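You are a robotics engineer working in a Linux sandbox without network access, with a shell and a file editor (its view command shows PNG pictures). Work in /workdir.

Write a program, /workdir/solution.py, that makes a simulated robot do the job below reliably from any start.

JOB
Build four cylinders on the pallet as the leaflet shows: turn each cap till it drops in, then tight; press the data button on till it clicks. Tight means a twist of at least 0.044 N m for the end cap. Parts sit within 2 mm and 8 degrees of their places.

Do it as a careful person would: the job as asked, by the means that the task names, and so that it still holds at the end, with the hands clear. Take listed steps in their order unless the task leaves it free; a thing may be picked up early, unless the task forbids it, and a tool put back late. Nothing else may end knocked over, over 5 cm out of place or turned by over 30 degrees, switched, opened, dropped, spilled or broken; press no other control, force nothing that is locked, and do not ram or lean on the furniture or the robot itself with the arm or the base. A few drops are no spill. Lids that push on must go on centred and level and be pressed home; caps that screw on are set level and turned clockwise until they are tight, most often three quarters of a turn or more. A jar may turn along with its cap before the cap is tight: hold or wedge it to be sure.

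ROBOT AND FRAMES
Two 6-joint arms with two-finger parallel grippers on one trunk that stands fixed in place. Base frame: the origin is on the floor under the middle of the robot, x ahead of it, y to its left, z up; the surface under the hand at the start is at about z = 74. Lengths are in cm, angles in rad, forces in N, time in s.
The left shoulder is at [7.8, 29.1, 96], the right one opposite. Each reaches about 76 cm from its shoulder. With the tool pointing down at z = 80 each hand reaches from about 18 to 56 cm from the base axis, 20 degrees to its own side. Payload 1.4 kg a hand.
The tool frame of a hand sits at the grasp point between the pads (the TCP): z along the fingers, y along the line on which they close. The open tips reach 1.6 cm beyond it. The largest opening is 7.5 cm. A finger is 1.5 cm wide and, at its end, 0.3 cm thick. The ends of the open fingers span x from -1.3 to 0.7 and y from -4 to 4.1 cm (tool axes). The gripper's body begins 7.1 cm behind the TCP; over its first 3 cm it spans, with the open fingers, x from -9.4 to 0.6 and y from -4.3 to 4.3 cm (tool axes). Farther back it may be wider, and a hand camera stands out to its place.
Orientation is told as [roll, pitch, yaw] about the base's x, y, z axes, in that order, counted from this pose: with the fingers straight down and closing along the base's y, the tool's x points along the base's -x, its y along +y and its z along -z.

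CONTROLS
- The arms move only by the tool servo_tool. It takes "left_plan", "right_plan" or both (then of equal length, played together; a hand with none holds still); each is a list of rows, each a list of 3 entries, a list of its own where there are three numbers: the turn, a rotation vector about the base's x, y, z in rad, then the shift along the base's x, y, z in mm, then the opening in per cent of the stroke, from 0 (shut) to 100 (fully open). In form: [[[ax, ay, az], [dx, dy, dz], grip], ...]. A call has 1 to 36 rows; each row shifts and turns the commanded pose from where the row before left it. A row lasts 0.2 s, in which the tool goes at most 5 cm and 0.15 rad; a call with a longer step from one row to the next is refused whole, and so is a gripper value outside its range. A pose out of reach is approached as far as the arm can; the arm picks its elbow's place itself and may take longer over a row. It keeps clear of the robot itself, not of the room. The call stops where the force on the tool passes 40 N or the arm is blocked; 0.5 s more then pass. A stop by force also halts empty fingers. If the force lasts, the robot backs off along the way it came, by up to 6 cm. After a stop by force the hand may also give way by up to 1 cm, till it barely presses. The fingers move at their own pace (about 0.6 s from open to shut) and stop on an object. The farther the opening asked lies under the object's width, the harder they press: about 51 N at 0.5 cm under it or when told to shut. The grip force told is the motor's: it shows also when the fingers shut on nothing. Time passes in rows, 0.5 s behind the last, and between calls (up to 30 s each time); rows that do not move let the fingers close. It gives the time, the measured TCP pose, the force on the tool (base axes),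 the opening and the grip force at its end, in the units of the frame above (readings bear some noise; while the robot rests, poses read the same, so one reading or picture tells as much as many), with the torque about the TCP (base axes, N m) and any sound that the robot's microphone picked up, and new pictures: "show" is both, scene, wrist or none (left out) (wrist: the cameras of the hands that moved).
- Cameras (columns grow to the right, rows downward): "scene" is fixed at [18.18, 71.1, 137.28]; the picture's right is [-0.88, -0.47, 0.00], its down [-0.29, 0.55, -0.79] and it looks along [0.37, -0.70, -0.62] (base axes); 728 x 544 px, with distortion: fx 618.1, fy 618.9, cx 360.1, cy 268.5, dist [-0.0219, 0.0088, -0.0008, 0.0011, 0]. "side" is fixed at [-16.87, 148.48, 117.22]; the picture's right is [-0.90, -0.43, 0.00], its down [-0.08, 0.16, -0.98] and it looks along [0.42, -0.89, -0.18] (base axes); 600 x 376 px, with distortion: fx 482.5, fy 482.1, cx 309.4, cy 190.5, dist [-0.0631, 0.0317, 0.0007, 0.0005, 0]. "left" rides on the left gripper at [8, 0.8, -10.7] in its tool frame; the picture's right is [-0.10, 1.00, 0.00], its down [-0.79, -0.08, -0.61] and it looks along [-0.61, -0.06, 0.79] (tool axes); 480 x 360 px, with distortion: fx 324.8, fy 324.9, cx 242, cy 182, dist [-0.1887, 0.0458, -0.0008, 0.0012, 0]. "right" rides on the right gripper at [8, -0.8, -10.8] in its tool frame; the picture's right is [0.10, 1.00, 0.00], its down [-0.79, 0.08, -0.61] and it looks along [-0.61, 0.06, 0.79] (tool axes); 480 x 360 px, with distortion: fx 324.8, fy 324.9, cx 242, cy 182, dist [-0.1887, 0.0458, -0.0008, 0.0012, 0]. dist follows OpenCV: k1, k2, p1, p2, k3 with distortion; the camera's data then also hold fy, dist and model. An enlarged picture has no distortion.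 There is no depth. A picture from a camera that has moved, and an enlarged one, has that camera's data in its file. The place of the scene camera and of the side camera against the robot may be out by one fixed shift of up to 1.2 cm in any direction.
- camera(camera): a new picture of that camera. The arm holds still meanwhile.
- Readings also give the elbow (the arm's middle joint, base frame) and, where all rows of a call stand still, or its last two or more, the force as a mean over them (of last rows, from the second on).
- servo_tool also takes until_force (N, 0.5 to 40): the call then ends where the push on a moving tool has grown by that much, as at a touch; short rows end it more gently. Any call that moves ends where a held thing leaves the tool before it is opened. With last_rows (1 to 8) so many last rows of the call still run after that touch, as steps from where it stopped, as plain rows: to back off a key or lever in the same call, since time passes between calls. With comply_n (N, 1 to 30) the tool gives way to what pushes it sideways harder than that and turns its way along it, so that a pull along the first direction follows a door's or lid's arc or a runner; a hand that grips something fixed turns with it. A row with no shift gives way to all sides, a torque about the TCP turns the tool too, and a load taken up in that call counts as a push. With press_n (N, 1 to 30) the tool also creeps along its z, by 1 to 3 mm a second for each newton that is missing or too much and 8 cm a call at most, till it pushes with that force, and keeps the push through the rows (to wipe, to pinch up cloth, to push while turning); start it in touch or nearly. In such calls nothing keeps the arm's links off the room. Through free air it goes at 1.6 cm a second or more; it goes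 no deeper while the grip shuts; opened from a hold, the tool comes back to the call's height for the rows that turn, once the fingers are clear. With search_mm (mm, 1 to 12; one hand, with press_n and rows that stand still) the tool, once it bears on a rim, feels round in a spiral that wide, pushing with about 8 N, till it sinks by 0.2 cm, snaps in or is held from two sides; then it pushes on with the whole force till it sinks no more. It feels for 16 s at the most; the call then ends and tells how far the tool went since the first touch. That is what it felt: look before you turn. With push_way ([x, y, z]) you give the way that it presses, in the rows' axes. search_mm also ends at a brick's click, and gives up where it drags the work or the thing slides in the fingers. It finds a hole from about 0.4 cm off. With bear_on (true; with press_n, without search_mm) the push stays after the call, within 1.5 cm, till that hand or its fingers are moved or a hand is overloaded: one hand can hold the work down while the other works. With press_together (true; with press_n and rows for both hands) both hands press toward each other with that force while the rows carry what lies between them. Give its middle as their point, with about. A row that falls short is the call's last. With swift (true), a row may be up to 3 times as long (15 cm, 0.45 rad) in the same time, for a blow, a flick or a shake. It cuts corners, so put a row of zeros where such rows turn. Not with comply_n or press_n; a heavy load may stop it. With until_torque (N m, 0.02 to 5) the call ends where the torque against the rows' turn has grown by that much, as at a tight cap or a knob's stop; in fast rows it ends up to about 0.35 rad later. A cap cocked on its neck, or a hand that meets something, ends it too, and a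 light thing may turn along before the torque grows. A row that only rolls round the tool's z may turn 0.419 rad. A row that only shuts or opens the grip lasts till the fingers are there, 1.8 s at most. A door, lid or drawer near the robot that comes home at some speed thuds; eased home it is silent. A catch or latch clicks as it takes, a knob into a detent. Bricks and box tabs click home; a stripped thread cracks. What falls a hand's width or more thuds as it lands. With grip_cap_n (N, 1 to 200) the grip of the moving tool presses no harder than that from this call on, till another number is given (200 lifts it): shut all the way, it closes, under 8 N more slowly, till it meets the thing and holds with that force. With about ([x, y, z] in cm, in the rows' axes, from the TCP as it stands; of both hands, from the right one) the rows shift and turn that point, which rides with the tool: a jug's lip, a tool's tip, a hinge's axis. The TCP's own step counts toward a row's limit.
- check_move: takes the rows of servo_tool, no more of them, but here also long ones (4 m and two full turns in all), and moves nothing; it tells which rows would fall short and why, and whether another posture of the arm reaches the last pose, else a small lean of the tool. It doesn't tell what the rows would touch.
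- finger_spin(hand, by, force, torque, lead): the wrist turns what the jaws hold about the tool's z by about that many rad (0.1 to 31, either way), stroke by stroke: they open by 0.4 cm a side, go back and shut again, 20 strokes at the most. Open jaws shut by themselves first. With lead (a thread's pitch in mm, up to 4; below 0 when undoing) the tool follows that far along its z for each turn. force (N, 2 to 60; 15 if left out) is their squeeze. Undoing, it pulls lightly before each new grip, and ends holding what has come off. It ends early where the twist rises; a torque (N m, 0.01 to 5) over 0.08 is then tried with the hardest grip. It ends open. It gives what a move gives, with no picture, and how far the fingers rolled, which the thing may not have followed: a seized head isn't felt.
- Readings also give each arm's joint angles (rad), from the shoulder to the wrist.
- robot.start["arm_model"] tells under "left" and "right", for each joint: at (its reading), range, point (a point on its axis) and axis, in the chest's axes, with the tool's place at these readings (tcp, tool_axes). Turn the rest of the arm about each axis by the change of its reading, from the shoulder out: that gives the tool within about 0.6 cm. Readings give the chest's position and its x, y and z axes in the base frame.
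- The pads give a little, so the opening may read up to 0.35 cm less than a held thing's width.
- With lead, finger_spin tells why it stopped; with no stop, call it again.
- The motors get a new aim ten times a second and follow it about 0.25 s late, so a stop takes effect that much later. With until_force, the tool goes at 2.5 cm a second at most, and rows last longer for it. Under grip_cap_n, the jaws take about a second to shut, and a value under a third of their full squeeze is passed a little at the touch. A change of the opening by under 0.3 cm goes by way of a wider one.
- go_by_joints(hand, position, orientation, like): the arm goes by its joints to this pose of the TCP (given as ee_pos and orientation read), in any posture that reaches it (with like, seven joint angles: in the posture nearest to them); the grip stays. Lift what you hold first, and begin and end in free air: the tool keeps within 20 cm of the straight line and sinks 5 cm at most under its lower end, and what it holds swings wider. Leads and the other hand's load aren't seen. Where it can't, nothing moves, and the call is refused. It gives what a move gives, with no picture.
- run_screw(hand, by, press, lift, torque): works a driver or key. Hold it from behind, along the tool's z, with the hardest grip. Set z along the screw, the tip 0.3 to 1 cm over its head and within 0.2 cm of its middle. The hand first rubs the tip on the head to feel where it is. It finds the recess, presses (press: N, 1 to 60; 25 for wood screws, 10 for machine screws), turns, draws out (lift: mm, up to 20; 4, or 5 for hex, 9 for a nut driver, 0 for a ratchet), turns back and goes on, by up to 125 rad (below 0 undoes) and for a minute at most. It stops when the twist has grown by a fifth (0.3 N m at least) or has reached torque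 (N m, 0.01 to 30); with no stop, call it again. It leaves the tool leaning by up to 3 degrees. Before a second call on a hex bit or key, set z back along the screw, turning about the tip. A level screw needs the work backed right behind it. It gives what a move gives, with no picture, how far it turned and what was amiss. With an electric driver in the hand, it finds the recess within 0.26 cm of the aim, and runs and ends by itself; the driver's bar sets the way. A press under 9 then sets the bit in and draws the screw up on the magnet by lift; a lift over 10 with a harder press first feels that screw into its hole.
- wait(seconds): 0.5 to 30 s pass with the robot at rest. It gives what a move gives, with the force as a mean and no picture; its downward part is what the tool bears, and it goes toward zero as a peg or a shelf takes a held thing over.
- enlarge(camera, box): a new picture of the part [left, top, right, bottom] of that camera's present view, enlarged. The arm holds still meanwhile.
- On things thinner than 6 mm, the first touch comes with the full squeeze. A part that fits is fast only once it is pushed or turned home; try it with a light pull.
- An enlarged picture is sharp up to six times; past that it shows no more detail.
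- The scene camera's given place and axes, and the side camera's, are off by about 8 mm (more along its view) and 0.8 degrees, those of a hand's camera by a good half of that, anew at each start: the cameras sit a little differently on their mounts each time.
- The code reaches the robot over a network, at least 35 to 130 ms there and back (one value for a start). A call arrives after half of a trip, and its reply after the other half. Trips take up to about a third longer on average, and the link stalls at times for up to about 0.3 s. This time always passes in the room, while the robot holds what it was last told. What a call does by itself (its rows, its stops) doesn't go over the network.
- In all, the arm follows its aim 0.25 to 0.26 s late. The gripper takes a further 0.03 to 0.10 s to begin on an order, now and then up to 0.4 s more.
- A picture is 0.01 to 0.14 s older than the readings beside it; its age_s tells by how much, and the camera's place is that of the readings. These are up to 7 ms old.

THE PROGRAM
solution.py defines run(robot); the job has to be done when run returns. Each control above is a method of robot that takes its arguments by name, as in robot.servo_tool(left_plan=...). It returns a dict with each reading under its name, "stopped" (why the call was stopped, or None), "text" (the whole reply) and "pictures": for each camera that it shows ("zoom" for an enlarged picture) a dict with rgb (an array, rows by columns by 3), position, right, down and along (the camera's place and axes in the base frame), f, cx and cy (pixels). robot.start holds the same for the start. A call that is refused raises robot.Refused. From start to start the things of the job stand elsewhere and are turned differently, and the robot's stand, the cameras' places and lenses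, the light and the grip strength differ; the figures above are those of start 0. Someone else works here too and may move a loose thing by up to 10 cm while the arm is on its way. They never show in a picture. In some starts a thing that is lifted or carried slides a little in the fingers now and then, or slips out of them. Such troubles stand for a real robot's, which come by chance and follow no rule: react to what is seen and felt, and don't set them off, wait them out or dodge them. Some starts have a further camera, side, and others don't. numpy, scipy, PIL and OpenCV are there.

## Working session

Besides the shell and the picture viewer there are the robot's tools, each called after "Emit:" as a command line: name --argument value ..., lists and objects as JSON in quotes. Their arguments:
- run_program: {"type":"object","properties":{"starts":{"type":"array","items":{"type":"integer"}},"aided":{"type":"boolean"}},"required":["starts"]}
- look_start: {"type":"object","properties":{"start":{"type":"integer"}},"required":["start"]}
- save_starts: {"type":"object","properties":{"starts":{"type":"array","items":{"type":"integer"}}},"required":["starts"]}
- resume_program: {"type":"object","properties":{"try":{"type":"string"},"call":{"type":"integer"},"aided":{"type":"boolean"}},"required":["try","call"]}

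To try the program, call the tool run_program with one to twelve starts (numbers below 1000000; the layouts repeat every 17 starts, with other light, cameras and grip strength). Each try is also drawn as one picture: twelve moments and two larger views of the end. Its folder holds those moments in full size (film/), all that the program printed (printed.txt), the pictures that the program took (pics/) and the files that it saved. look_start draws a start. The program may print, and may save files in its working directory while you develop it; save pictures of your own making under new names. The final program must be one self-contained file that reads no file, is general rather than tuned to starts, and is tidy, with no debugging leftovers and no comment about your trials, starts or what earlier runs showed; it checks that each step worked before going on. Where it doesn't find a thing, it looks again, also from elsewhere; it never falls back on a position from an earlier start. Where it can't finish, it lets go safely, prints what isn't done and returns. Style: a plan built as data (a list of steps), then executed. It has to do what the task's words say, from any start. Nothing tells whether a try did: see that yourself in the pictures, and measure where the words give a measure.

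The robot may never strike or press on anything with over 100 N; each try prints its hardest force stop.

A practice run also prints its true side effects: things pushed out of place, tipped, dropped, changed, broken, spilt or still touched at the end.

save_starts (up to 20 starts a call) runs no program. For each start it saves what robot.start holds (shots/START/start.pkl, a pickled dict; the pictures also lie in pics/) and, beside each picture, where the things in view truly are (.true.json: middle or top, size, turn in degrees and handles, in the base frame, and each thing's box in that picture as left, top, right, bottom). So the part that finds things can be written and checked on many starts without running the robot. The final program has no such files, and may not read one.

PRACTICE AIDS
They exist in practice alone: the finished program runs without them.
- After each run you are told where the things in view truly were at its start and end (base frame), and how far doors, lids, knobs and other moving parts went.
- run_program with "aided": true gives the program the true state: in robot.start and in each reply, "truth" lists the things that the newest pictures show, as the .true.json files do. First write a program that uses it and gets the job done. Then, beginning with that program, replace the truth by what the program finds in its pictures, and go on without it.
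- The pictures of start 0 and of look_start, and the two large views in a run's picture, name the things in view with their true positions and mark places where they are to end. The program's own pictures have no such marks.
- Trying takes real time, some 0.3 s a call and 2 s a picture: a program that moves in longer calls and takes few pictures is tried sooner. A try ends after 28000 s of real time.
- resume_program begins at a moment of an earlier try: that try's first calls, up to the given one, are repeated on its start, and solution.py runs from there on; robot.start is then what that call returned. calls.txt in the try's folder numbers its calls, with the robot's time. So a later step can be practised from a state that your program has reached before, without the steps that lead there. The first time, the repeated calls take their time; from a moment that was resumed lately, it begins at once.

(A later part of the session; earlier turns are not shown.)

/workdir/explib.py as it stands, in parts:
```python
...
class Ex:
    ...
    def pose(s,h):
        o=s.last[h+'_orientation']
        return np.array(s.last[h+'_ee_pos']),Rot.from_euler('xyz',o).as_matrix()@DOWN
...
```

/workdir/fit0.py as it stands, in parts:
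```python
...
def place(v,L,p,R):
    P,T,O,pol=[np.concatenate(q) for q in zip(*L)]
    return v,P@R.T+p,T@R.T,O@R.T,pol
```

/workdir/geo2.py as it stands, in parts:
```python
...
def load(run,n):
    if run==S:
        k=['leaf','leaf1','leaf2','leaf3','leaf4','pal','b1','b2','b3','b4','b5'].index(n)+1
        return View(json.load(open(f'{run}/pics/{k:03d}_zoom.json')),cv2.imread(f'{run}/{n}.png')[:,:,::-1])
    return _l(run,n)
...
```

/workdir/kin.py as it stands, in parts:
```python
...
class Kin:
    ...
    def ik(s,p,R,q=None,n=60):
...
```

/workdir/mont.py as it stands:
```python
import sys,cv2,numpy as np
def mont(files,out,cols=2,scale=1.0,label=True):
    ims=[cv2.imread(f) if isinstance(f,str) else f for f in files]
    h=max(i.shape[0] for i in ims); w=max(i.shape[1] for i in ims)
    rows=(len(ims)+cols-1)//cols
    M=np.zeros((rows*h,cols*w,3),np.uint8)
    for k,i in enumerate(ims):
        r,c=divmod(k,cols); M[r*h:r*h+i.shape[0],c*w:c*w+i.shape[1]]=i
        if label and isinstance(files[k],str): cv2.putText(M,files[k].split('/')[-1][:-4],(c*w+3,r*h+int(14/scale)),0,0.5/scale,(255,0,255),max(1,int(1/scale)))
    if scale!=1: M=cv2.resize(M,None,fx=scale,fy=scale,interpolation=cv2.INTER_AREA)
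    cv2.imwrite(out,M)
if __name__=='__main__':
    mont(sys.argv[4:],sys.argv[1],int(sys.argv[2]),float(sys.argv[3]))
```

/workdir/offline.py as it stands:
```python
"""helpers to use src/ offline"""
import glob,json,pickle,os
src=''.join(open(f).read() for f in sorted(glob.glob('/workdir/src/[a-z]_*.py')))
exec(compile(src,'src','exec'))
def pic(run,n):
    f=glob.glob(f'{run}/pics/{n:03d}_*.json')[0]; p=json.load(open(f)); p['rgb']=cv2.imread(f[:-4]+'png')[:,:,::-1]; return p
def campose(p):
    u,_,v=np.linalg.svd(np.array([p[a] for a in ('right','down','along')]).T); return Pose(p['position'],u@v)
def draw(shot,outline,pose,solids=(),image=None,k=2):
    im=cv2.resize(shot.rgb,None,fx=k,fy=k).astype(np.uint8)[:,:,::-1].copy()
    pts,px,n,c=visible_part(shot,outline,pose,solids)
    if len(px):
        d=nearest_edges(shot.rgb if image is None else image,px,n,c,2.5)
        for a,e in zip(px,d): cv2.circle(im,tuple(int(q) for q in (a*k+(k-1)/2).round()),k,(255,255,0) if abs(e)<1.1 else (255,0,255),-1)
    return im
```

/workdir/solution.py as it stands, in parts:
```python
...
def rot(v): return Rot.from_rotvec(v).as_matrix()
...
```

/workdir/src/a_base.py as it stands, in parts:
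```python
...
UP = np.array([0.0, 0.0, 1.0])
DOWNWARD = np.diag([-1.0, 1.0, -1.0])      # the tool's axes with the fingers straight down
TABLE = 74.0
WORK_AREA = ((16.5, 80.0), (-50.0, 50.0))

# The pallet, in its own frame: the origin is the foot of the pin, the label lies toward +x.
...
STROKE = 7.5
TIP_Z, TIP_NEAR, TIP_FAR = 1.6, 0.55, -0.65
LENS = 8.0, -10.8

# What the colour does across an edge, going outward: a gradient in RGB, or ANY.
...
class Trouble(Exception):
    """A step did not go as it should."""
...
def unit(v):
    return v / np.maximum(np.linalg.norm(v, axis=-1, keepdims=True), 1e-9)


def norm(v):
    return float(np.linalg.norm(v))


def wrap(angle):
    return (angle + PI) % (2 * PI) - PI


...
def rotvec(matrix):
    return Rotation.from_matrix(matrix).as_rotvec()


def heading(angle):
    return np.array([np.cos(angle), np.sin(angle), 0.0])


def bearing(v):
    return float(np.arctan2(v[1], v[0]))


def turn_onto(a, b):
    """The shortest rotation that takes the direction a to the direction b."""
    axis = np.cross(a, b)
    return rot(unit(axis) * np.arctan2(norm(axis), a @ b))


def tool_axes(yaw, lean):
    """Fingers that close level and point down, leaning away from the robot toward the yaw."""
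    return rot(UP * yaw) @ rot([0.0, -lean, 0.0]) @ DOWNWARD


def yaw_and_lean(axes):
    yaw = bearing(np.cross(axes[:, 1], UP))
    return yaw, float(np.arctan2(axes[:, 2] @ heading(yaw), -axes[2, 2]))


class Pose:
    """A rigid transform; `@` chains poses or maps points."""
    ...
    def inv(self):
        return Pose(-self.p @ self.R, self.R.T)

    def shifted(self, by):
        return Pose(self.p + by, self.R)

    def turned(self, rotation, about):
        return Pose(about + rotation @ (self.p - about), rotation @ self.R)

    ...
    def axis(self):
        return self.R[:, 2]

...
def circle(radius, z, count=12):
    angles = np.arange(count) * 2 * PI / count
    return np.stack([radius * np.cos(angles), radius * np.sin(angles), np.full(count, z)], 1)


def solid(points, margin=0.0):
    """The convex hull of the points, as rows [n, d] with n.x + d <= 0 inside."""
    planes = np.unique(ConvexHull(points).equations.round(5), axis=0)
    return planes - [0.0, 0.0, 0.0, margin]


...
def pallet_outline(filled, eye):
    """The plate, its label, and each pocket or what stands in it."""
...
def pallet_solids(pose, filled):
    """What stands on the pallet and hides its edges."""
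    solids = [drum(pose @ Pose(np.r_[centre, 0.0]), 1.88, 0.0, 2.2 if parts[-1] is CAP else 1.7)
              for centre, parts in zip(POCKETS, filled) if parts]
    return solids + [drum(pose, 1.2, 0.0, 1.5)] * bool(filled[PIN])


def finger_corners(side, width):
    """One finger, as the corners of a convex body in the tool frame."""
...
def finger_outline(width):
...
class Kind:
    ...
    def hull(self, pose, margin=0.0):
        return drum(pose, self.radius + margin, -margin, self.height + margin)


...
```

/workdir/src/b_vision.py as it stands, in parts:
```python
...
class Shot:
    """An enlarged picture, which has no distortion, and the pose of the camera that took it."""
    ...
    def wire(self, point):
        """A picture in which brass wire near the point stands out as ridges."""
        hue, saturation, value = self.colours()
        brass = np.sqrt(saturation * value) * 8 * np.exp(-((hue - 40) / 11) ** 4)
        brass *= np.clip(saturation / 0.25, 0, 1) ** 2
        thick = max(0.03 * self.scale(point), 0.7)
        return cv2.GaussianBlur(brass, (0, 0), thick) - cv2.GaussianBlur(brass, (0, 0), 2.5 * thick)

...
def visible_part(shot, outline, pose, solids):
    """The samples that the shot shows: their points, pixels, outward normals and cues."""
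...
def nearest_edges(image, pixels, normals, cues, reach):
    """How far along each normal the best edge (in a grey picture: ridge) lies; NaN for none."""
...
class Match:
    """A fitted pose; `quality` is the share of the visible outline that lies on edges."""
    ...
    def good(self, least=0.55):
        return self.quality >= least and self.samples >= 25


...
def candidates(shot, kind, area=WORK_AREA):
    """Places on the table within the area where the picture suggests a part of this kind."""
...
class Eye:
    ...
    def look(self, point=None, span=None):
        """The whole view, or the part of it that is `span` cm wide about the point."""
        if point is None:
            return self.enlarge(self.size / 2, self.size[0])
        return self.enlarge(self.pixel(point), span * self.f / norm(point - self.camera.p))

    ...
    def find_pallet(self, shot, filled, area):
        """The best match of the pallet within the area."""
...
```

View /workdir/view/a.png

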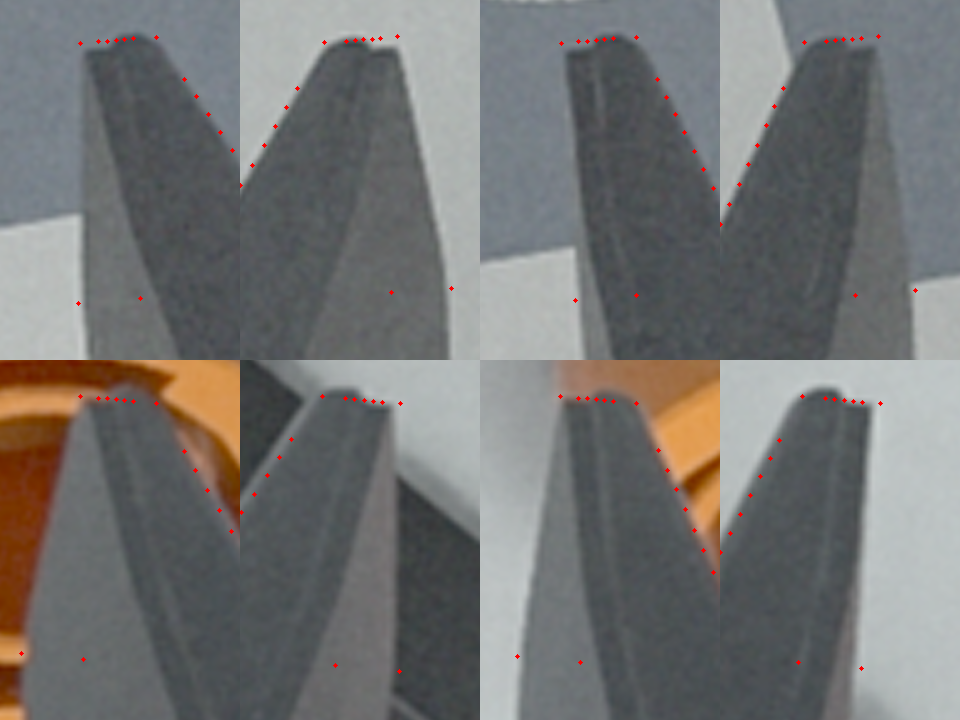

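```bash
cd /workdir; cat > src/c_hand.py <<'E'


# --------------------------------------------------------------------------------------- hands

def hand_points(opening, sign):
    """Balls [x, y, z, radius] in the tool frame that stand for the fingers, body and camera."""
    def line(a, b, count):
        return np.linspace(a, b, count)
    balls = [[[8.7, 0.9 * sign, -11.6, 2.0], [4.0, 0.0, -14.0, 2.0], [-4.4, 0.0, -14.0, 3.8]]]
    for s in (1, -1):
        y = s * (opening / 2 + 0.15)
        balls += [line([0.45, y, 1.45, 0.15], [0.3, y + s * 0.3, -1.1, 0.35], 5),
                  line([0.3, y + s * 0.3, -1.1, 0.35], [-0.2, y + s * 1.9, -6.4, 0.9], 6),
                  line([-0.55, y, 1.45, 0.15], [-4.7, y + s * 0.2, -3.0, 0.4], 8),
                  line([-4.7, y + s * 0.2, -3.0, 0.4], [-8.9, y + s * 0.4, -5.4, 0.6], 5),
                  line([0.0, s * 3.7, -7.7, 0.7], [-8.8, s * 3.7, -7.7, 0.7], 6)]
    return np.vstack(balls + [line([-8.8, -3.0, -7.7, 0.7], [-8.8, 3.0, -7.7, 0.7], 4)])


class Hand(Eye):
    """An arm with its gripper and camera. Its pose is the reading, put right by what it sees."""

    def __init__(self, robot, side):
        super().__init__(robot, side)
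        self.sign = 1.0 if side == "left" else -1.0
        self.base = np.array(robot.start["chest position"]) + [6.0, 30.0 * self.sign, 0.0]
        self.skew, self.sag, self.mount = np.eye(3), 0.0, Pose()
        lens = self.camera
        self.note(robot.start)
        self.mount = self.pose.inv() @ lens
        self.note(robot.start)
        self.opening = self.width
        self.kind, self.grip = None, None      # what it holds, and its pose in the tool frame

    def note(self, reply):
        self.reply = reply
        axes = Rotation.from_euler("xyz", reply[f"{self.name}_orientation"]).as_matrix() @ DOWNWARD
        self.pose = Pose(reply[f"{self.name}_ee_pos"] + UP * self.sag, axes @ self.skew)
        self.camera = self.pose @ self.mount
        self.width = reply[f"{self.name}_grip_width"]

    @property
    def part(self):
        return self.pose @ self.grip

    def solids(self):
        bodies = [solid(self.pose @ body, 0.04) for side in (1, -1)
                  for body in finger_corners(side, self.width)]
        return bodies + ([self.kind.hull(self.part, 0.06)] if self.kind else [])

    def level(self, seen, z):
        turn = turn_onto(seen.axis, UP)
        upright = seen.turned(turn, self.pose.p)
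        self.skew = self.skew @ self.pose.R.T @ turn @ self.pose.R
        self.sag += z - upright.p[2]
        self.note(self.reply)
        return upright.shifted(UP * (z - upright.p[2]))

    def reaches(self, pose, spare=0.0):
        """Whether the joints can take the tool there, with `spare` cm of the arm's length left."""
        wrist = pose @ [-4.4, 0.0, -16.65] - self.base
        out = unit(wrist * [1, 1, 0])
        lean = np.arctan2(pose.axis @ out, -pose.axis[2])
        far = wrist @ out - 2.0 - 7.38 * np.sin(lean)
        high = wrist[2] + 7.38 * np.cos(lean)
        span = np.hypot(far, high)
        if not 14.0 < span < 51.4 - spare:
            return False
        forearm = np.arctan2(high, far) - np.arccos((span ** 2 + 25.23 ** 2 - 26.4 ** 2) / (2 * span * 25.23))
        roll = wrap(yaw_and_lean(pose.R)[0] - bearing(out))
        return bool(forearm - lean < 0.22 - 0.03 * spare and abs(roll) < 1.85)

    def polar(self, pose):
        """A pose as distance from the arm's axis, bearing, height, yaw beyond the bearing, lean."""
        out = pose.p - self.base
        yaw, lean = yaw_and_lean(pose.R)
        return np.array([norm(out[:2]), bearing(out), pose.p[2], wrap(yaw - bearing(out)), lean])

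    def from_polar(self, far, angle, z, yaw, lean):
        return Pose(self.base * [1, 1, 0] + far * heading(angle) + z * UP, tool_axes(angle + yaw, lean))

    def send(self, rows, **options):
        """Plays rows of (turn, shift in cm); returns why they were stopped, or None."""
        grip = float(np.clip(100 * self.opening / STROKE, 0, 100))
        for first in range(0, len(rows), 36):
            plan = [[[float(a) for a in turn], [10 * float(d) for d in shift], grip]
                    for turn, shift in rows[first:first + 36]]
            self.note(self.robot.servo_tool(**{f"{self.name}_plan": plan}, **options))
            if self.reply["stopped"]:
                break
        return self.reply["stopped"]

    def move(self, *goals, pace=3.0, **options):
        """Goes through the poses in straight lines, at `pace` cm a row."""
        rows, here = [], self.pose
        for goal in goals:
            turn, shift = rotvec(goal.R @ here.R.T), goal.p - here.p
            count = int(max(norm(shift) / pace, norm(turn) / (0.04 * pace))) + 1
            rows += [(turn / count, shift / count)] * count
            here = goal
        return self.send(rows, **options)

    def rest(self, rows=1, **options):
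        return self.send([(np.zeros(3), np.zeros(3))] * rows, **options)

    def open(self, width, **options):
        self.opening = width
        self.rest(2, **options)

    def travel(self, goal, opening=None):
        """Goes up, draws in, swings round, reaches out and comes down to the goal."""
        a, b = self.polar(self.pose), self.polar(goal)
        way = []
        if norm((goal.p - self.pose.p)[:2]) > 5.0:
            near = max(min(a[0], b[0], 44.0), 20.0) if abs(a[1] - b[1]) > 0.12 else min(a[0], b[0])
            stops = [a, np.r_[a[:2], max(a[2], CRUISE), a[3:]],
                     np.r_[min(a[0], near), a[1], max(a[2], CRUISE), a[3], min(a[4], max(b[4], 0.3))],
                     np.r_[min(b[0], near), b[1], max(b[2], CRUISE), b[3], min(b[4], max(a[4], 0.3))],
                     np.r_[b[:2], max(b[2], CRUISE), b[3:]]]
            for start, end in zip(stops, stops[1:]):
                count = int(np.abs((end - start) * [1, start[0], 1, 25, 25]).max() / 7 + 0.99)
                way += [self.from_polar(*stop) for stop in np.linspace(start, end, count + 1)[1:]]
        self.opening = self.opening if opening is None else opening
        stopped = self.move(*way, goal, pace=3.6)
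        if not stopped and norm(goal.p - self.pose.p) > 0.6:
            stopped = self.move(goal)
        if stopped:
            raise Trouble(f"the {self.name} arm was stopped on its way: {stopped}")

    def find_fingers(self):
        """Learns where the camera sits from the fingers' outlines at two openings."""
        views = []
        for width in (7.0, 2.0):
            self.open(width)
            shot = self.look(self.pose @ [0.6, 0.0, 0.0], self.width + 4.5)
            shot.camera = self.mount
            views.append((shot, shot.rgb, lambda eye, w=self.width: finger_outline(w), lambda pose: []))
        match = Match(Pose())
        for reach in (0.7, 0.2):
            match = fit(views, match.pose, Pose(), [0.5, 0.5, 0.5, 0.005, 0.005, 0.005], reach)
        if match.good(0.6):
            self.mount = match.pose.inv() @ self.mount
            self.note(self.reply)
        return match.good(0.6)
E
python3 - <<'E'
import re
s=open('/workdir/src/a_base.py').read()
s=s.replace("TABLE = 74.0\n","TABLE = 74.0\nCRUISE = 86.5                              # the height at which the hands travel\n")
s=s.replace("LENS = 8.0, -10.8\n","")
open('/workdir/src/a_base.py','w').write(s)
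E
cat > t3.py <<'E'
from offline import *
import kin
class Rb: pass
r=Rb(); r.start=pickle.load(open('shots/0/start.pkl','rb'))
h=Hand(r,'left'); K=kin.Kin(r.start['arm_model']['left'])
for z in(76,82,88,100):
  for lean in(-20,0,10,20,30,45):
    out=[]
    for dy in (0,0.8):
        a=[f for f in np.arange(8,72,1.) if h.reaches(h.from_polar(f,-.3,z,dy,np.radians(lean)))]
        b=[];q=None
        for f in np.r_[np.arange(30,72,1.),np.arange(30,7,-1.)]:
            P=h.from_polar(f,-.3,z,dy,np.radians(lean)); q2=K.ik(P.p,P.R,q if f!=30 else None,100)
            if q2 is not None: q=q2; b.append(f)
        out.append((min(a),max(a),min(b),max(b)) if a and b else None)
    print(z,lean,[tuple(map(int,o)) if o else None for o in out])
for n in range(17):
    T=json.load(open(glob.glob(f'shots/{n}/pics/*scene.true.json')[0])); T=T['things'] if isinstance(T,dict) else T
    print(n,[(t.get('middle'),t.get('turn')) for t in T if 'pallet' in t['name']])
E
python3 t3.py
```

```text
76 -20 [(8, 40, 8, 40), (8, 44, 8, 43)]
76 0 [(12, 48, 8, 49), (13, 50, 8, 50)]
76 10 [(16, 53, 10, 53), (16, 53, 10, 53)]
76 20 [(20, 57, 14, 57), (19, 56, 12, 56)]
76 30 [(24, 61, 19, 61), (21, 58, 15, 59)]
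76 45 [(30, 67, 25, 67), (24, 62, 17, 63)]
82 -20 [(8, 38, 8, 38), (8, 42, 8, 42)]
82 0 [(8, 48, 8, 48), (9, 49, 8, 49)]
82 10 [(12, 52, 8, 52), (12, 52, 8, 52)]
82 20 [(16, 56, 8, 56), (15, 55, 8, 55)]
82 30 [(21, 60, 8, 61), (17, 58, 8, 58)]
82 45 [(29, 66, 22, 67), (21, 62, 9, 62)]
88 -20 [(8, 35, 8, 35), (8, 39, 8, 39)]
88 0 [(8, 46, 8, 46), (8, 47, 8, 47)]
88 10 [(8, 50, 8, 50), (8, 50, 8, 50)]
88 20 [(8, 54, 8, 55), (8, 53, 8, 53)]
88 30 [(8, 59, 8, 59), (8, 56, 8, 56)]
88 45 [(23, 65, 13, 66), (10, 61, 9, 61)]
100 -20 [None, None]
100 0 [(9, 35, 10, 35), (10, 37, 11, 36)]
100 10 [(8, 43, 8, 43), (8, 42, 9, 42)]
100 20 [(8, 49, 8, 49), (9, 47, 9, 47)]
100 30 [(8, 53, 8, 54), (10, 51, 10, 51)]
100 45 [(9, 61, 8, 61), (13, 56, 14, 56)]
0 [(None, None)]
1 [(None, None)]
2 [(None, None)]
3 [(None, None)]
4 [(None, None)]
5 [(None, None)]
6 [(None, None)]
7 [(None, None)]
8 [(None, None)]
9 [(None, None)]
10 [(None, None)]
11 [(None, None)]
12 [(None, None)]
13 [(None, None)]
14 [(None, None)]
15 [(None, None)]
16 [(None, None)]
```

```bash
cd /workdir; python3 - <<'E'
import json,glob
T=json.load(open(glob.glob('shots/0/pics/*scene.true.json')[0])); print(type(T), str(T)[:420])
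for n in range(17):
    T=json.load(open(glob.glob(f'shots/{n}/pics/*scene.true.json')[0]))
    T=T['things'] if isinstance(T,dict) else T
    for t in T:
        if 'pallet' in str(t.get('what',t.get('name'))): print(n,[v for k,v in t.items() if k not in('name','what','box','size')])
E
```

```text
<class 'dict'> {'time_s': 0.0, 'things': [{'name': 'workpiece pallet', 'centre': [55.2, 6.6, 76.4], 'size': [12.2, 17.8, 4.9], 'yaw': 92.0, 'tilt': 0, 'foot_top_z': [74.0, 78.9], 'box': [277, 248, 404, 336]}, {'name': 'wide-bore barrel', 'centre': [32.5, 19.8, 75.2], 'size': [4.0, 4.0, 2.5], 'yaw': -121.0, 'tilt': 0, 'foot_top_z': [74.0, 76.5], 'box': [431, 388, 464, 425]}, {'name': 'large piston', 'centre': [40.6, 29.1, 75.1], 'si
0 [[55.2, 6.6, 76.4], 92.0, 0, [74.0, 78.9]]
1 [[38.8, 2.5, 76.4], 180.0, 0, [74.0, 78.9]]
2 [[58.0, -9.3, 76.4], -174.0, 0, [74.0, 78.9]]
3 [[41.6, -3.3, 76.4], 178.0, 0, [74.0, 78.9]]
4 [[53.7, 7.3, 76.4], 96.0, 0, [74.0, 78.9]]
5 [[38.3, -8.9, 76.4], 0.0, 0, [74.0, 78.9]]
6 [[42.9, -1.1, 76.4], -177.0, 0, [74.0, 78.9]]
7 [[44.4, 13.4, 76.4], 173.0, 0, [74.0, 78.9]]
8 [[38.8, -2.5, 76.4], 180.0, 0, [74.0, 78.9]]
9 [[34.6, 1.5, 76.4], 2.0, 0, [74.0, 78.9]]
10 [[38.5, -1.0, 76.4], -171.0, 0, [74.0, 78.9]]
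11 [[46.2, 12.3, 76.4], 167.0, 0, [74.0, 78.9]]
12 [[50.2, -3.4, 76.4], -178.0, 0, [74.0, 78.9]]
13 [[52.6, 6.5, 76.4], -96.0, 0, [74.0, 78.9]]
14 [[50.4, 21.9, 76.4], 178.0, 0, [74.0, 78.9]]
15 [[40.3, 4.1, 76.4], -88.0, 0, [74.0, 78.9]]
16 [[48.8, -7.5, 76.4], 180.0, 0, [74.0, 78.9]]
```

```bash
cd /workdir; cat > dev.py <<'E'


# ======================================================================= DEVELOPMENT ONLY
import pickle, base64, time, sys
class Dev:
    calls = CALL0; t = 0.0; log = open("log.txt", "w"); snaps = {}; fits = []; robot = None; truth = None
def f2(v, n=2): return str(np.round(np.asarray(v, float), n).tolist()).replace(" ", "")
def say(*a, loud=False):
    line = f"[{Dev.calls} {Dev.t:.0f}s] " + " ".join(f2(x) if isinstance(x, (np.ndarray, float, np.floating)) else str(x) for x in a)
    Dev.log.write(line + "\n"); Dev.log.flush()
    if loud: print(line)
class Logged:
    def __init__(s, robot): s.r = robot; s.start = robot.start; s.Refused = robot.Refused; Dev.truth = robot.start.get("truth")
    def __getattr__(s, name):
        def call(**kw):
            r = getattr(s.r, name)(**kw); Dev.calls += 1; Dev.t = r.get("t", Dev.t); Dev.truth = r.get("truth", Dev.truth)
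            for h in ("left", "right"):
                if h + "_plan" in kw or kw.get("hand") == h:
                    p = kw.get(h + "_plan", [[[0] * 3] * 3]); extra = [l for l in r["text"].split("\n") if not l.startswith(("t:", "left_", "right_", "chest", "left j", "right j", "truth"))]
                    say("   ", h[0], len(p), "d", np.sum([x[1] for x in p], 0) / 10, "w", np.sum([x[0] for x in p], 0), "->", f2(r[h + "_ee_pos"]), "F", f2(r.get(h + "_mean force", r[h + "_force"]), 1), "T", f2(r[h + "_wrist_torque"]),
                        "g", r[h + "_grip_width"], r[h + "_grasp_force"], {k: v for k, v in kw.items() if "plan" not in k} or "", " | ".join(extra)[:400])
            if name == "enlarge": r["pictures"]["zoom"]["call"] = Dev.calls
            return r
        return call
_shot_init = Shot.__init__
def _si(s, picture, camera): _shot_init(s, picture, camera); s.call = picture.get("call", 0)
Shot.__init__ = _si
def overlay(shot, name, *items, k=2):
    im = cv2.resize(shot.rgb, None, fx=k, fy=k).astype(np.uint8)[:, :, ::-1].copy()
    for outline, pose, solids, image in items:
        pts, px, n, c = visible_part(shot, outline, pose, solids)
        if len(px):
            d = nearest_edges(shot.rgb if image is None else image, px, n, c, 2.5)
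            for a, e in zip(px, d): cv2.circle(im, tuple(int(q) for q in (a * k + (k - 1) / 2).round()), k, (255, 255, 0) if abs(e) < 1.1 else (255, 0, 255), -1)
    cv2.imwrite(f"o{shot.call:03d}_{name}.jpg", im)
_fit_part, _fit_pallet = fit_part, fit_pallet
def fit_part(shot, kind, guess, spread, radius, solids=()):
    m = _fit_part(shot, kind, guess, spread, radius, solids)
    say("  fit", shot.call, kind.name, m.pose.p, "moved", m.pose.p - guess.p, "tilt", f2(np.degrees(m.pose.axis[:2]), 1), "q", m.quality, m.samples)
    Dev.fits.append(dict(call=shot.call, kind=kind.name, cam=(shot.camera.p, shot.camera.R), pose=(m.pose.p, m.pose.R), guess=(guess.p, guess.R), spread=spread, radius=radius, solids=list(solids), q=m.quality))
    if OVERLAYS: overlay(shot, kind.name.replace(" ", "_"), (kind.outline(m.pose.inv() @ shot.camera.p), m.pose, kind.solids(m.pose) + list(solids), None if kind.edges else shot.wire(m.pose.p)))
    return m
def fit_pallet(shots, filled, guess, spread, reach, solids=()):
    m = _fit_pallet(shots, filled, guess, spread, reach, solids); shot = shots[0]
    say("  fit", shot.call, "pallet", m.pose.p, "moved", m.pose.p - guess.p, "yaw", np.degrees(bearing(m.pose.R[:, 0])), "tilt", f2(np.degrees(m.pose.axis[:2]), 1), "q", m.quality, m.samples)
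    Dev.fits.append(dict(call=shot.call, kind="pallet", cam=(shot.camera.p, shot.camera.R), pose=(m.pose.p, m.pose.R), guess=(guess.p, guess.R), spread=spread, radius=reach, solids=list(solids), q=m.quality, filled=[[k.name for k in f] for f in filled]))
    if OVERLAYS: overlay(shot, "pallet", (pallet_outline(filled, m.pose.inv() @ shot.camera.p), m.pose, pallet_solids(m.pose, filled) + list(solids), None))
    return m
def _pack(o):
    if isinstance(o, Kind): return ("K", o.name)
    if isinstance(o, Pose): return ("P", o.p, o.R)
    if isinstance(o, list): return [_pack(x) for x in o]
    if isinstance(o, tuple): return ("T", [_pack(x) for x in o])
    if isinstance(o, dict): return {k: _pack(v) for k, v in o.items() if k not in ("robot", "reply", "hands", "scene") and not callable(v)}
    if o.__class__.__name__ == "Loose": return ("L", _pack(dict(o.__dict__)))
    return o
def _unpack(o):
    if isinstance(o, tuple):
        if o[0] == "K": return next(k for k in KINDS if k.name == o[1])
        if o[0] == "P": return Pose(o[1], o[2])
        if o[0] == "L": return Loose(**_unpack(o[1]))
        return tuple(_unpack(x) for x in o[1])
    if isinstance(o, list): return [_unpack(x) for x in o]
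    if isinstance(o, dict): return {k: _unpack(v) for k, v in o.items()}
    return o
def snap(job, label=""):
    Dev.snaps[Dev.calls] = (label, _pack(dict(job.__dict__)), [_pack(dict(h.__dict__)) for h in job.hands]); say("SNAP", label)
    pickle.dump(Dev.snaps, open("snaps.pkl", "wb")); pickle.dump(Dev.fits, open("fits.pkl", "wb"))
def restore(cls, robot):
    label, j, hs = pickle.loads(base64.b64decode(STATE))
    job = cls.__new__(cls); job.__dict__.update(_unpack(j)); job.robot = robot; job.hands = []
    for d in hs:
        h = Hand.__new__(Hand); h.__dict__.update(_unpack(d)); h.robot = robot; job.hands.append(h)
    r = robot.r.wait(seconds=0.5); Dev.calls += 1
    for h in job.hands: h.note(r)
    return job
E
cat > build.py <<'E'
"""build.py final | build.py exp.py [RUN CALL] [noov]"""
import sys,glob,pickle,base64
src=''.join(open(f).read() for f in sorted(glob.glob('/workdir/src/[a-z]_*.py')))
a=sys.argv[1:]
ov='noov' not in a; a=[x for x in a if x!='noov']
if a[0]!='final':
    state,call='',0
    if len(a)>1:
        S=pickle.load(open(glob.glob(f'/workdir/runs/{a[1]}*/snaps.pkl')[0],'rb')); call=int(a[2]); state=base64.b64encode(pickle.dumps(S[call])).decode(); print('resume',S[call][0])
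    src+=f'\nSTATE="{state}"\nCALL0={call}\nOVERLAYS={ov}\n'+open('/workdir/dev.py').read()+open(a[0]).read()
compile(src,'s','exec'); open('/workdir/solution.py','w').write(src)
E
cat > x1.py <<'E'

def pinch(lean): return np.array([0.3*np.clip(lean/0.35,-1,1),0,TIP_Z])
def grasp_pose(kind,place,yaw,lean):
    R=tool_axes(yaw,lean); return Pose(place+UP*(kind.height-kind.bite)-R@pinch(lean),R)
class X:
    def __init__(s,robot):
        s.robot=robot; s.hands=[Hand(robot,'left'),Hand(robot,'right')]; s.filled=[[] for _ in range(5)]
        T=robot.start['truth']; T=T['things'] if isinstance(T,dict) else T
        s.T=[(t['name'],np.array(t['centre']),t['yaw']) for t in T]
        p=[t for t in s.T if 'pallet' in t[0]][0]; s.pallet=Pose([*p[1][:2],PLATE],rot(UP*np.radians(p[2])))
    def nearest(s,h,name):
        c=[i for i,t in enumerate(s.T) if name in t[0]]; i=min(c,key=lambda i:norm(s.T[i][1]-h.base-[32,0,-20])); return np.r_[s.T.pop(i)[1][:2],TABLE]
    def pick(s,h,kind,place,lean):
        yaw=bearing(place-h.base); g=grasp_pose(kind,place,yaw,lean); back=unit(UP-g.axis)
        h.travel(g.shifted(5*back),kind.width+2.0)
        for d in (1.0+kind.bite,None):
            shot=h.look(place+UP*kind.height/2,3+2.6*kind.radius+(4 if d else 0))
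            if d:
                C=candidates(shot,kind,[(v-3,v+3) for v in place[:2]])
                if C: place=min(C,key=lambda c:norm(c-place))
            m=fit_part(shot,kind,Pose(place),[1,1,1,.04,.04,1] if d else [.3,.3,.3,.02,.02,1],0.9 if d else 0.5,h.solids())
            seen=h.level(m.pose,TABLE); place=seen.p; g=grasp_pose(kind,place,yaw,lean)
            h.move(g.shifted((d or 0)*back),pace=1.5)
        say('grasp err',h.pose.p-g.p)
        h.open(0,grip_cap_n=kind.squeeze); h.rest(3)
        h.grip=h.pose.inv()@seen; say('width',kind.name,h.width,loud=True)
        h.move(h.pose.shifted(UP*3),pace=1.5); s.held(h,kind)
    def held(s,h,kind,shot=None):
        h.kind=None
        shot=shot or h.look(h.part@(UP*kind.height/2),3+2.6*kind.radius)
        m=fit_part(shot,kind,h.part,[.3,.3,.3,.05,.05,1],0.4,h.solids())
        h.grip=h.pose.inv()@m.pose; h.kind=kind; say('grip',h.grip@(UP*(kind.height-kind.bite)),h.grip.axis)
    def see(s,h,first=False):
        shot=h.look()
        if first:
            m=h.find_pallet(shot,s.filled,[(v-4,v+4) for v in s.pallet.p[:2]])
            if m.pose.R[:,0]@s.pallet.R[:,0]<0: m.pose=m.pose@Pose(R=rot(UP*PI))
        else: m=fit_pallet([shot],s.filled,s.pallet,[.5,.5,.5,.02,.02,.02],0.3,h.solids())
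        s.pallet=h.level(m.pose,PLATE)
    def over(s,h,target):
        p=h.part; return h.pose.turned(turn_onto(p.axis,UP),p.p).shifted(target-p.p)
    def spot(s,i): return s.pallet@np.r_[POCKETS[i] if i<4 else (0,0),0.]
    def bring(s,h,i,z,lean):
        t=s.spot(i)+UP*(z+2.5); R=tool_axes(bearing(t-h.base),lean)
        h.travel(Pose(t-R@h.grip.p,R)); s.see(h,True)
        for gap in (0.8,0.3):
            h.move(s.over(h,s.spot(i)+UP*(z+gap)),pace=1.0); s.see(h); s.held(h,h.kind)
            say('off',h.part.p-s.spot(i),np.degrees(h.part.axis[:2]),loud=True)
def run(robot):
    robot=Logged(robot); s=X(robot); h=s.hands[0]; lean=0.2
    s.hands[1].travel(Pose([22,-40,100],tool_axes(-0.3,0.1)))
    m0=h.mount; h.travel(Pose([36,26,92],tool_axes(0,0.1))); say(h.find_fingers(),h.mount.p-m0.p,loud=True)
    s.pick(h,WIDE_BARREL,s.nearest(h,'wide'),lean)
    i=max((0,1),key=lambda i:s.spot(i)[1]); s.i=i
    s.bring(h,i,0,lean); snap(s,'over pocket')
    for k in range(4):
        h.move(s.over(h,s.spot(i)+UP*(h.part.p[2]-PLATE-0.3)),pace=0.3); h.rest(3); s.see(h); s.held(h,h.kind)
        say('off',h.part.p-s.spot(i),np.degrees(h.part.axis[:2]),h.reply['left_force'],loud=True)
    snap(s,'in')
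E
python3 build.py x1.py
```

```text
(no output)
```

Emit:
run_program --starts '[1]' --aided true

```text
start 1: the program ran to its end; ended at 31 s after 40 calls; force stops 0; side effects: wj barrel is still touched; picture: runs/009_start1/film.png
truly, at the start (base frame, cm): workpiece pallet middle [38.8, 2.5, 76.4], turned 180.0 degrees; wide-bore barrel middle [59.3, 31.4, 75.2], turned 114.0 degrees; large piston middle [27.4, 3.2, 75.1], turned -11.0 degrees; coil spring middle [41.3, -16.9, 74.8], turned -116.0 degrees; narrow-bore barrel middle [49.9, -1.1, 75.2], turned -154.0 degrees; small piston middle [31.2, 21.0, 75.1], turned -62.0 degrees; coil spring middle [24.6, 10.5, 74.8], turned -156.0 degrees; wide-bore barrel middle [39.2, 24.8, 75.2], turned 6.0 degrees; large piston middle [35.5, 16.1, 75.1], turned -171.0 degrees; coil spring middle [52.3, -24.5, 74.8], turned -53.0 degrees; narrow-bore barrel middle [31.3, 35.1, 75.2], turned 41.0 degrees; small piston middle [48.7, 14.5, 75.1], turned -66.0 degrees; coil spring middle [24.4, -4.3, 74.8], turned -3.0 degrees; end cap middle [41.7, -29.7, 74.4], turned 56.0 degrees; end cap middle [25.6, -10.3, 74.4], turned 16.0 degrees; end cap middle [27.9, -26.3, 74.4], turned 64.0 degrees
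truly, at the end (base frame, cm): workpiece pallet middle [38.8, 2.5, 76.4], turned 180.0 degrees; wide-bore barrel middle [59.3, 31.4, 75.2], turned 114.0 degrees; large piston middle [27.4, 3.2, 75.1], turned -11.0 degrees; coil spring middle [41.3, -16.9, 74.8], turned -116.0 degrees; narrow-bore barrel middle [49.9, -1.1, 75.2], turned -154.0 degrees; small piston middle [31.2, 21.0, 75.1], turned -62.0 degrees; coil spring middle [24.6, 10.5, 74.8], turned -156.0 degrees; wide-bore barrel middle [42.0, 8.1, 79.4], turned -17.0 degrees; large piston middle [35.5, 16.1, 75.1], turned -171.0 degrees; coil spring middle [52.3, -24.5, 74.8], turned -53.0 degrees; narrow-bore barrel middle [31.3, 35.1, 75.2], turned 41.0 degrees; small piston middle [48.7, 14.5, 75.1], turned -66.0 degrees; coil spring middle [24.4, -4.3, 74.8], turned -3.0 degrees; end cap middle [41.7, -29.7, 74.4], turned 56.0 degrees; end cap middle [25.6, -10.3, 74.4], turned 16.0 degrees; end cap middle [27.9, -26.3, 74.4], turned 64.0 degrees
[6 8s] True [-0.15,-0.6,0.69]
[13 14s] width wide-bore barrel 3.92
[21 21s] off [-0.2,0.11,0.66] [0.46,-0.38]
[24 22s] off [0.11,-0.06,0.32] [-0.21,-0.19]
[28 24s] off [0.14,-0.09,0.08] [-0.39,-0.07] [0.7, 0.1, -0.1]
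[32 26s] off [0.05,-0.07,-0.22] [-0.37,-0.07] [-1.4, 1.0, 0.4]
[36 29s] off [0.05,-0.06,-0.22] [-0.38,-0.15] [-0.3, -0.4, 2.1]
[40 31s] off [0.05,-0.07,-0.21] [-0.25,0.1] [-0.6, 0.8, 3.6]
```

```bash
cd /workdir/runs/009_start1; cut -c1-190 log.txt; ls *.jpg | tr '\n' ' '
```

```text
[1 3s]     r 13 d [-9.97,-30.55,2.6] w [-0.02,-0.1,-0.3] -> [21.95,-40.12,99.81] F [-1.1,-0.2,-1.0] T [-0.03,-0.02,-0.05] g 7.5 0.1  
[2 5s]     l 8 d [3.95,15.15,-5.39] w [0.01,-0.08,0.0] -> [35.9,26.11,91.92] F [0.4,0.9,-0.3] T [0.04,0.03,0.0] g 7.5 0.1  
[3 6s]     l 2 d [0.0,0.0,0.0] w [0.0,0.0,0.0] -> [35.9,26.12,91.89] F [1.5,-0.6,0.4] T [0.03,0.03,0.01] g 7.01 0.1  
[5 8s]     l 2 d [0.0,0.0,0.0] w [0.0,0.0,0.0] -> [35.94,26.09,91.86] F [1.8,-0.3,0.8] T [0.05,0.05,0.03] g 1.98 0.1  
[6 8s] True [-0.15,-0.6,0.69]
[7 9s]     l 3 d [2.62,-1.19,-9.98] w [-0.01,-0.1,-0.15] -> [38.84,24.83,82.32] F [0.5,0.3,3.4] T [0.11,0.11,0.11] g 5.98 0.1  
[8 9s]   fit 8 wide-bore barrel [39.96,24.22,74.08] moved [-0.04,0.01,0.08] tilt [-4.4,0.5] q 0.96 168
[9 10s]     l 3 d [0.12,-0.48,-3.21] w [-0.0,-0.07,-0.01] -> [38.8,24.34,79.08] F [-1.1,0.6,1.2] T [0.0,0.08,-0.05] g 5.98 0.0  
[10 10s]   fit 10 wide-bore barrel [39.34,24.33,74.12] moved [0.01,0.04,0.12] tilt [-0.0,-0.0] q 0.88 168
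[11 11s]     l 2 d [0.39,0.01,-2.04] w [0.0,-0.0,0.0] -> [39.15,24.31,76.89] F [0.8,0.9,2.7] T [-0.01,0.1,-0.01] g 5.98 0.0  
[11 11s] grasp err [-0.04,-0.04,-0.15]
[12 13s]     l 2 d [0.0,0.0,0.0] w [0.0,0.0,0.0] -> [39.2,24.4,76.81] F [0.5,0.2,0.3] T [0.0,0.01,-0.01] g 3.92 21.8 {'grip_cap_n': 25.0} 
[13 14s]     l 3 d [0.0,0.0,0.0] w [0.0,0.0,0.0] -> [39.2,24.4,76.81] F [0.2,-0.3,0.5] T [-0.05,0.01,-0.03] g 3.92 21.7  
[13 14s] width wide-bore barrel 3.92
[14 16s]     l 3 d [0.0,0.0,3.0] w [0.0,0.0,0.0] -> [38.91,24.41,79.37] F [-0.2,-0.1,-0.9] T [-0.01,-0.05,-0.02] g 3.92 21.5  
[15 16s]   fit 15 wide-bore barrel [39.11,24.38,76.53] moved [0.08,0.03,-0.03] tilt [0.4,0.1] q 0.86 146
[15 16s] grip [0.06,-0.0,1.42] [-0.2,0.0,-0.98]
[16 19s]     l 13 d [2.99,-16.29,4.09] w [-0.01,-0.01,-0.39] -> [42.24,8.11,84.14] F [3.9,-1.6,1.1] T [0.07,0.12,-0.01] g 3.92 21.5  
[17 20s]     l 1 d [-0.34,0.01,-0.68] w [0.01,0.01,-0.0] -> [41.86,8.12,83.52] F [1.5,-0.1,1.2] T [0.07,0.09,-0.01] g 3.92 20.9  
[18 20s]   fit 18 pallet [38.52,1.2,78.56] moved [-0.18,0.45,0.44] yaw 1.23 tilt [0.3,0.4] q 0.95 236
[18 20s]   fit 18 pallet [38.52,1.2,78.56] moved [-0.0,0.0,0.0] yaw 1.23 tilt [0.3,0.4] q 0.95 236
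[19 21s]     l 2 d [-0.33,-1.2,-1.38] w [0.0,0.0,-0.0] -> [41.26,6.98,81.92] F [-0.5,0.7,2.4] T [0.03,0.11,-0.05] g 3.92 21.0  
[20 21s]   fit 20 pallet [38.47,1.19,78.04] moved [-0.07,-0.04,-0.08] yaw -178.67 tilt [-0.1,0.0] q 0.97 231
[21 21s]   fit 21 wide-bore barrel [41.42,6.88,78.78] moved [0.0,0.0,0.0] tilt [0.5,-0.4] q 0.86 146
[21 21s] grip [0.06,-0.0,1.42] [-0.2,0.0,-0.98]
[21 21s] off [-0.2,0.11,0.66] [0.46,-0.38]
[22 22s]     l 1 d [0.18,-0.1,-0.36] w [-0.01,-0.01,0.0] -> [41.54,6.83,81.64] F [-1.9,2.0,0.7] T [-0.04,0.05,-0.01] g 3.92 21.4  
[23 22s]   fit 23 pallet [38.47,1.21,78.17] moved [0.01,0.01,0.05] yaw -178.7 tilt [-0.0,0.0] q 0.98 220
[24 22s]   fit 24 wide-bore barrel [41.74,6.72,78.44] moved [0.01,-0.0,-0.01] tilt [-0.2,-0.2] q 0.86 146
[24 22s] grip [0.05,0.0,1.43] [-0.2,0.0,-0.98]
[24 22s] off [0.11,-0.06,0.32] [-0.21,-0.19]
[24 22s] SNAP over pocket
[25 23s]     l 2 d [-0.1,0.07,-0.3] w [-0.0,0.0,0.0] -> [41.54,6.79,81.4] F [-0.4,0.2,0.5] T [0.03,0.04,-0.01] g 3.92 21.3  
[26 24s]     l 3 d [0.0,0.0,0.0] w [0.0,0.0,0.0] -> [41.55,6.8,81.41] F [-0.1,0.2,0.4] T [0.0,0.02,0.0] g 3.92 21.2  
[27 24s]   fit 27 pallet [38.44,1.2,78.15] moved [-0.03,-0.01,0.03] yaw -178.72 tilt [0.0,0.1] q 0.97 219
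[28 24s]   fit 28 wide-bore barrel [41.76,6.69,78.2] moved [-0.01,0.0,0.01] tilt [-0.4,-0.1] q 0.87 146
[28 24s] grip [0.06,0.0,1.42] [-0.2,0.0,-0.98]
[28 24s] off [0.14,-0.09,0.08] [-0.39,-0.07] [0.7, 0.1, -0.1]
[29 25s]     l 2 d [-0.13,0.09,-0.3] w [-0.0,0.01,0.0] -> [41.51,6.98,81.06] F [-7.0,3.8,1.0] T [0.01,-0.12,-0.04] g 3.92 20.8  
[30 26s]     l 3 d [0.0,0.0,0.0] w [0.0,0.0,0.0] -> [41.5,6.94,81.08] F [-2.0,1.0,0.3] T [0.0,-0.03,0.0] g 3.92 21.4  
[31 26s]   fit 31 pallet [38.51,1.31,78.1] moved [0.07,0.1,-0.02] yaw -178.48 tilt [0.2,0.2] q 0.98 208
[32 26s]   fit 32 wide-bore barrel [41.71,6.83,77.9] moved [0.01,-0.0,-0.01] tilt [-0.4,-0.1] q 0.87 146
[32 26s] grip [0.06,0.0,1.43] [-0.2,0.0,-0.98]
[32 26s] off [0.05,-0.07,-0.22] [-0.37,-0.07] [-1.4, 1.0, 0.4]
[33 28s]     l 2 d [-0.03,0.07,-0.3] w [-0.0,0.01,-0.0] -> [41.51,6.95,81.06] F [0.1,0.2,3.1] T [0.07,0.09,-0.02] g 3.92 21.3  
[34 29s]     l 3 d [0.0,0.0,0.0] w [0.0,0.0,0.0] -> [41.51,6.95,81.06] F [-0.6,0.3,2.2] T [0.06,0.03,0.03] g 3.92 21.4  
[35 29s]   fit 35 pallet [38.53,1.32,78.1] moved [0.01,0.01,-0.02] yaw -178.5 tilt [0.0,-0.0] q 0.98 210
[36 29s]   fit 36 wide-bore barrel [41.72,6.84,77.9] moved [0.0,0.0,-0.0] tilt [-0.4,-0.2] q 0.86 146
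[36 29s] grip [0.05,0.0,1.43] [-0.2,-0.0,-0.98]
[36 29s] off [0.05,-0.06,-0.22] [-0.38,-0.15] [-0.3, -0.4, 2.1]
[37 30s]     l 2 d [-0.03,0.07,-0.3] w [-0.0,0.01,0.0] -> [41.53,6.97,81.02] F [-0.3,0.3,4.6] T [0.12,0.09,0.07] g 3.92 21.8  
[38 31s]     l 3 d [0.0,0.0,0.0] w [0.0,0.0,0.0] -> [41.53,6.97,81.04] F [-0.4,-0.1,3.4] T [0.12,0.1,0.01] g 3.92 20.9  
[39 31s]   fit 39 pallet [38.54,1.34,78.1] moved [0.01,0.02,-0.02] yaw -178.52 tilt [0.0,-0.0] q 0.98 210
[40 31s]   fit 40 wide-bore barrel [41.73,6.85,77.91] moved [-0.01,-0.0,0.01] tilt [-0.2,0.1] q 0.84 146
[40 31s] grip [0.06,0.0,1.42] [-0.2,0.0,-0.98]
[40 31s] off [0.05,-0.07,-0.21] [-0.25,0.1] [-0.6, 0.8, 3.6]
[40 31s] SNAP in
o008_wide-bore_barrel.jpg o010_wide-bore_barrel.jpg o015_wide-bore_barrel.jpg o018_pallet.jpg o020_pallet.jpg o021_wide-bore_barrel.jpg o023_pallet.jpg o024_wide-bore_barrel.jpg o027_pallet.jpg o028_wide-bore_barrel.jpg o031_pallet.jpg o032_wide-bore_barrel.jpg o035_pallet.jpg o036_wide-bore_barrel.jpg o039_pallet.jpg o040_wide-bore_barrel.jpg 
```

```bash
cd /workdir/runs/009_start1; python3 ../../mont.py ../../view/a.png 2 0.62 o010*.jpg o023*.jpg o024*.jpg o040*.jpg
```

```text
(no output)
```

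View /workdir/view/a.png

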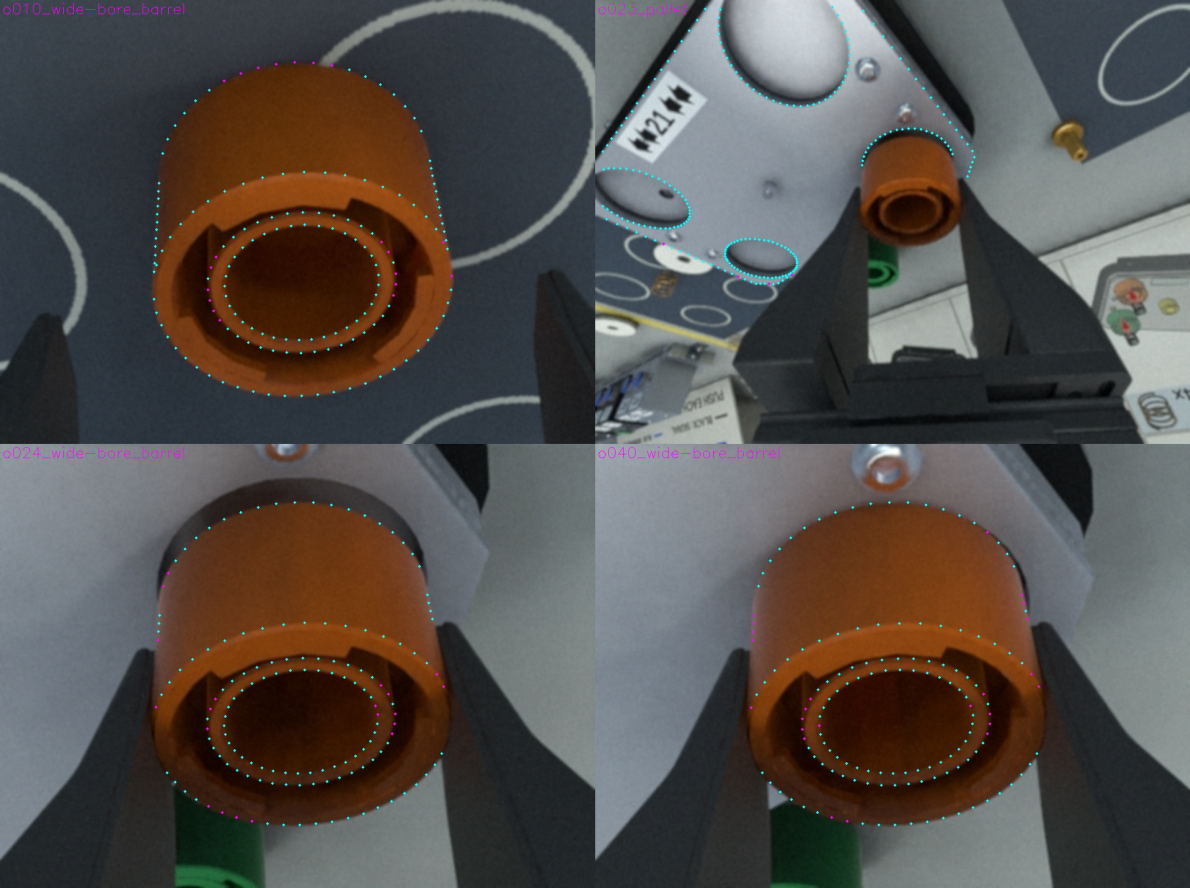

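```bash
cd /workdir; sed -i '/^def run(robot)/,$d' x1.py; cp x1.py xlib.py; cat > x2.py <<'E'
def run(robot):
    robot=Logged(robot); s=restore(X,robot); h=s.hands[0]; i=s.i
    def off():
        s.see(h); s.held(h,h.kind); say('off',h.part.p-s.spot(i),np.degrees(h.part.axis[:2]),h.reply['left_force'],loud=True)
    h.rest(4,press_n=8,search_mm=4,push_way=[0,0,-1]); off()
    snap(s,'searched')
    h.open(h.kind.width+1.0); h.rest(2); off()
    k=h.kind; p=h.part; h.kind=None
    h.move(h.pose.shifted(UP*4),pace=1); s.filled[i].append(k); s.see(h)
    m=fit_part(h.look(p.p+UP*1.2,8),k,p,[.3,.3,.3,.02,.02,1],0.4,h.solids()); say('free',m.pose.p-s.spot(i),loud=True)
    snap(s,'released')
E
cat xlib.py x2.py > x.py; python3 build.py x.py 009 40
```

```text
resume in
```

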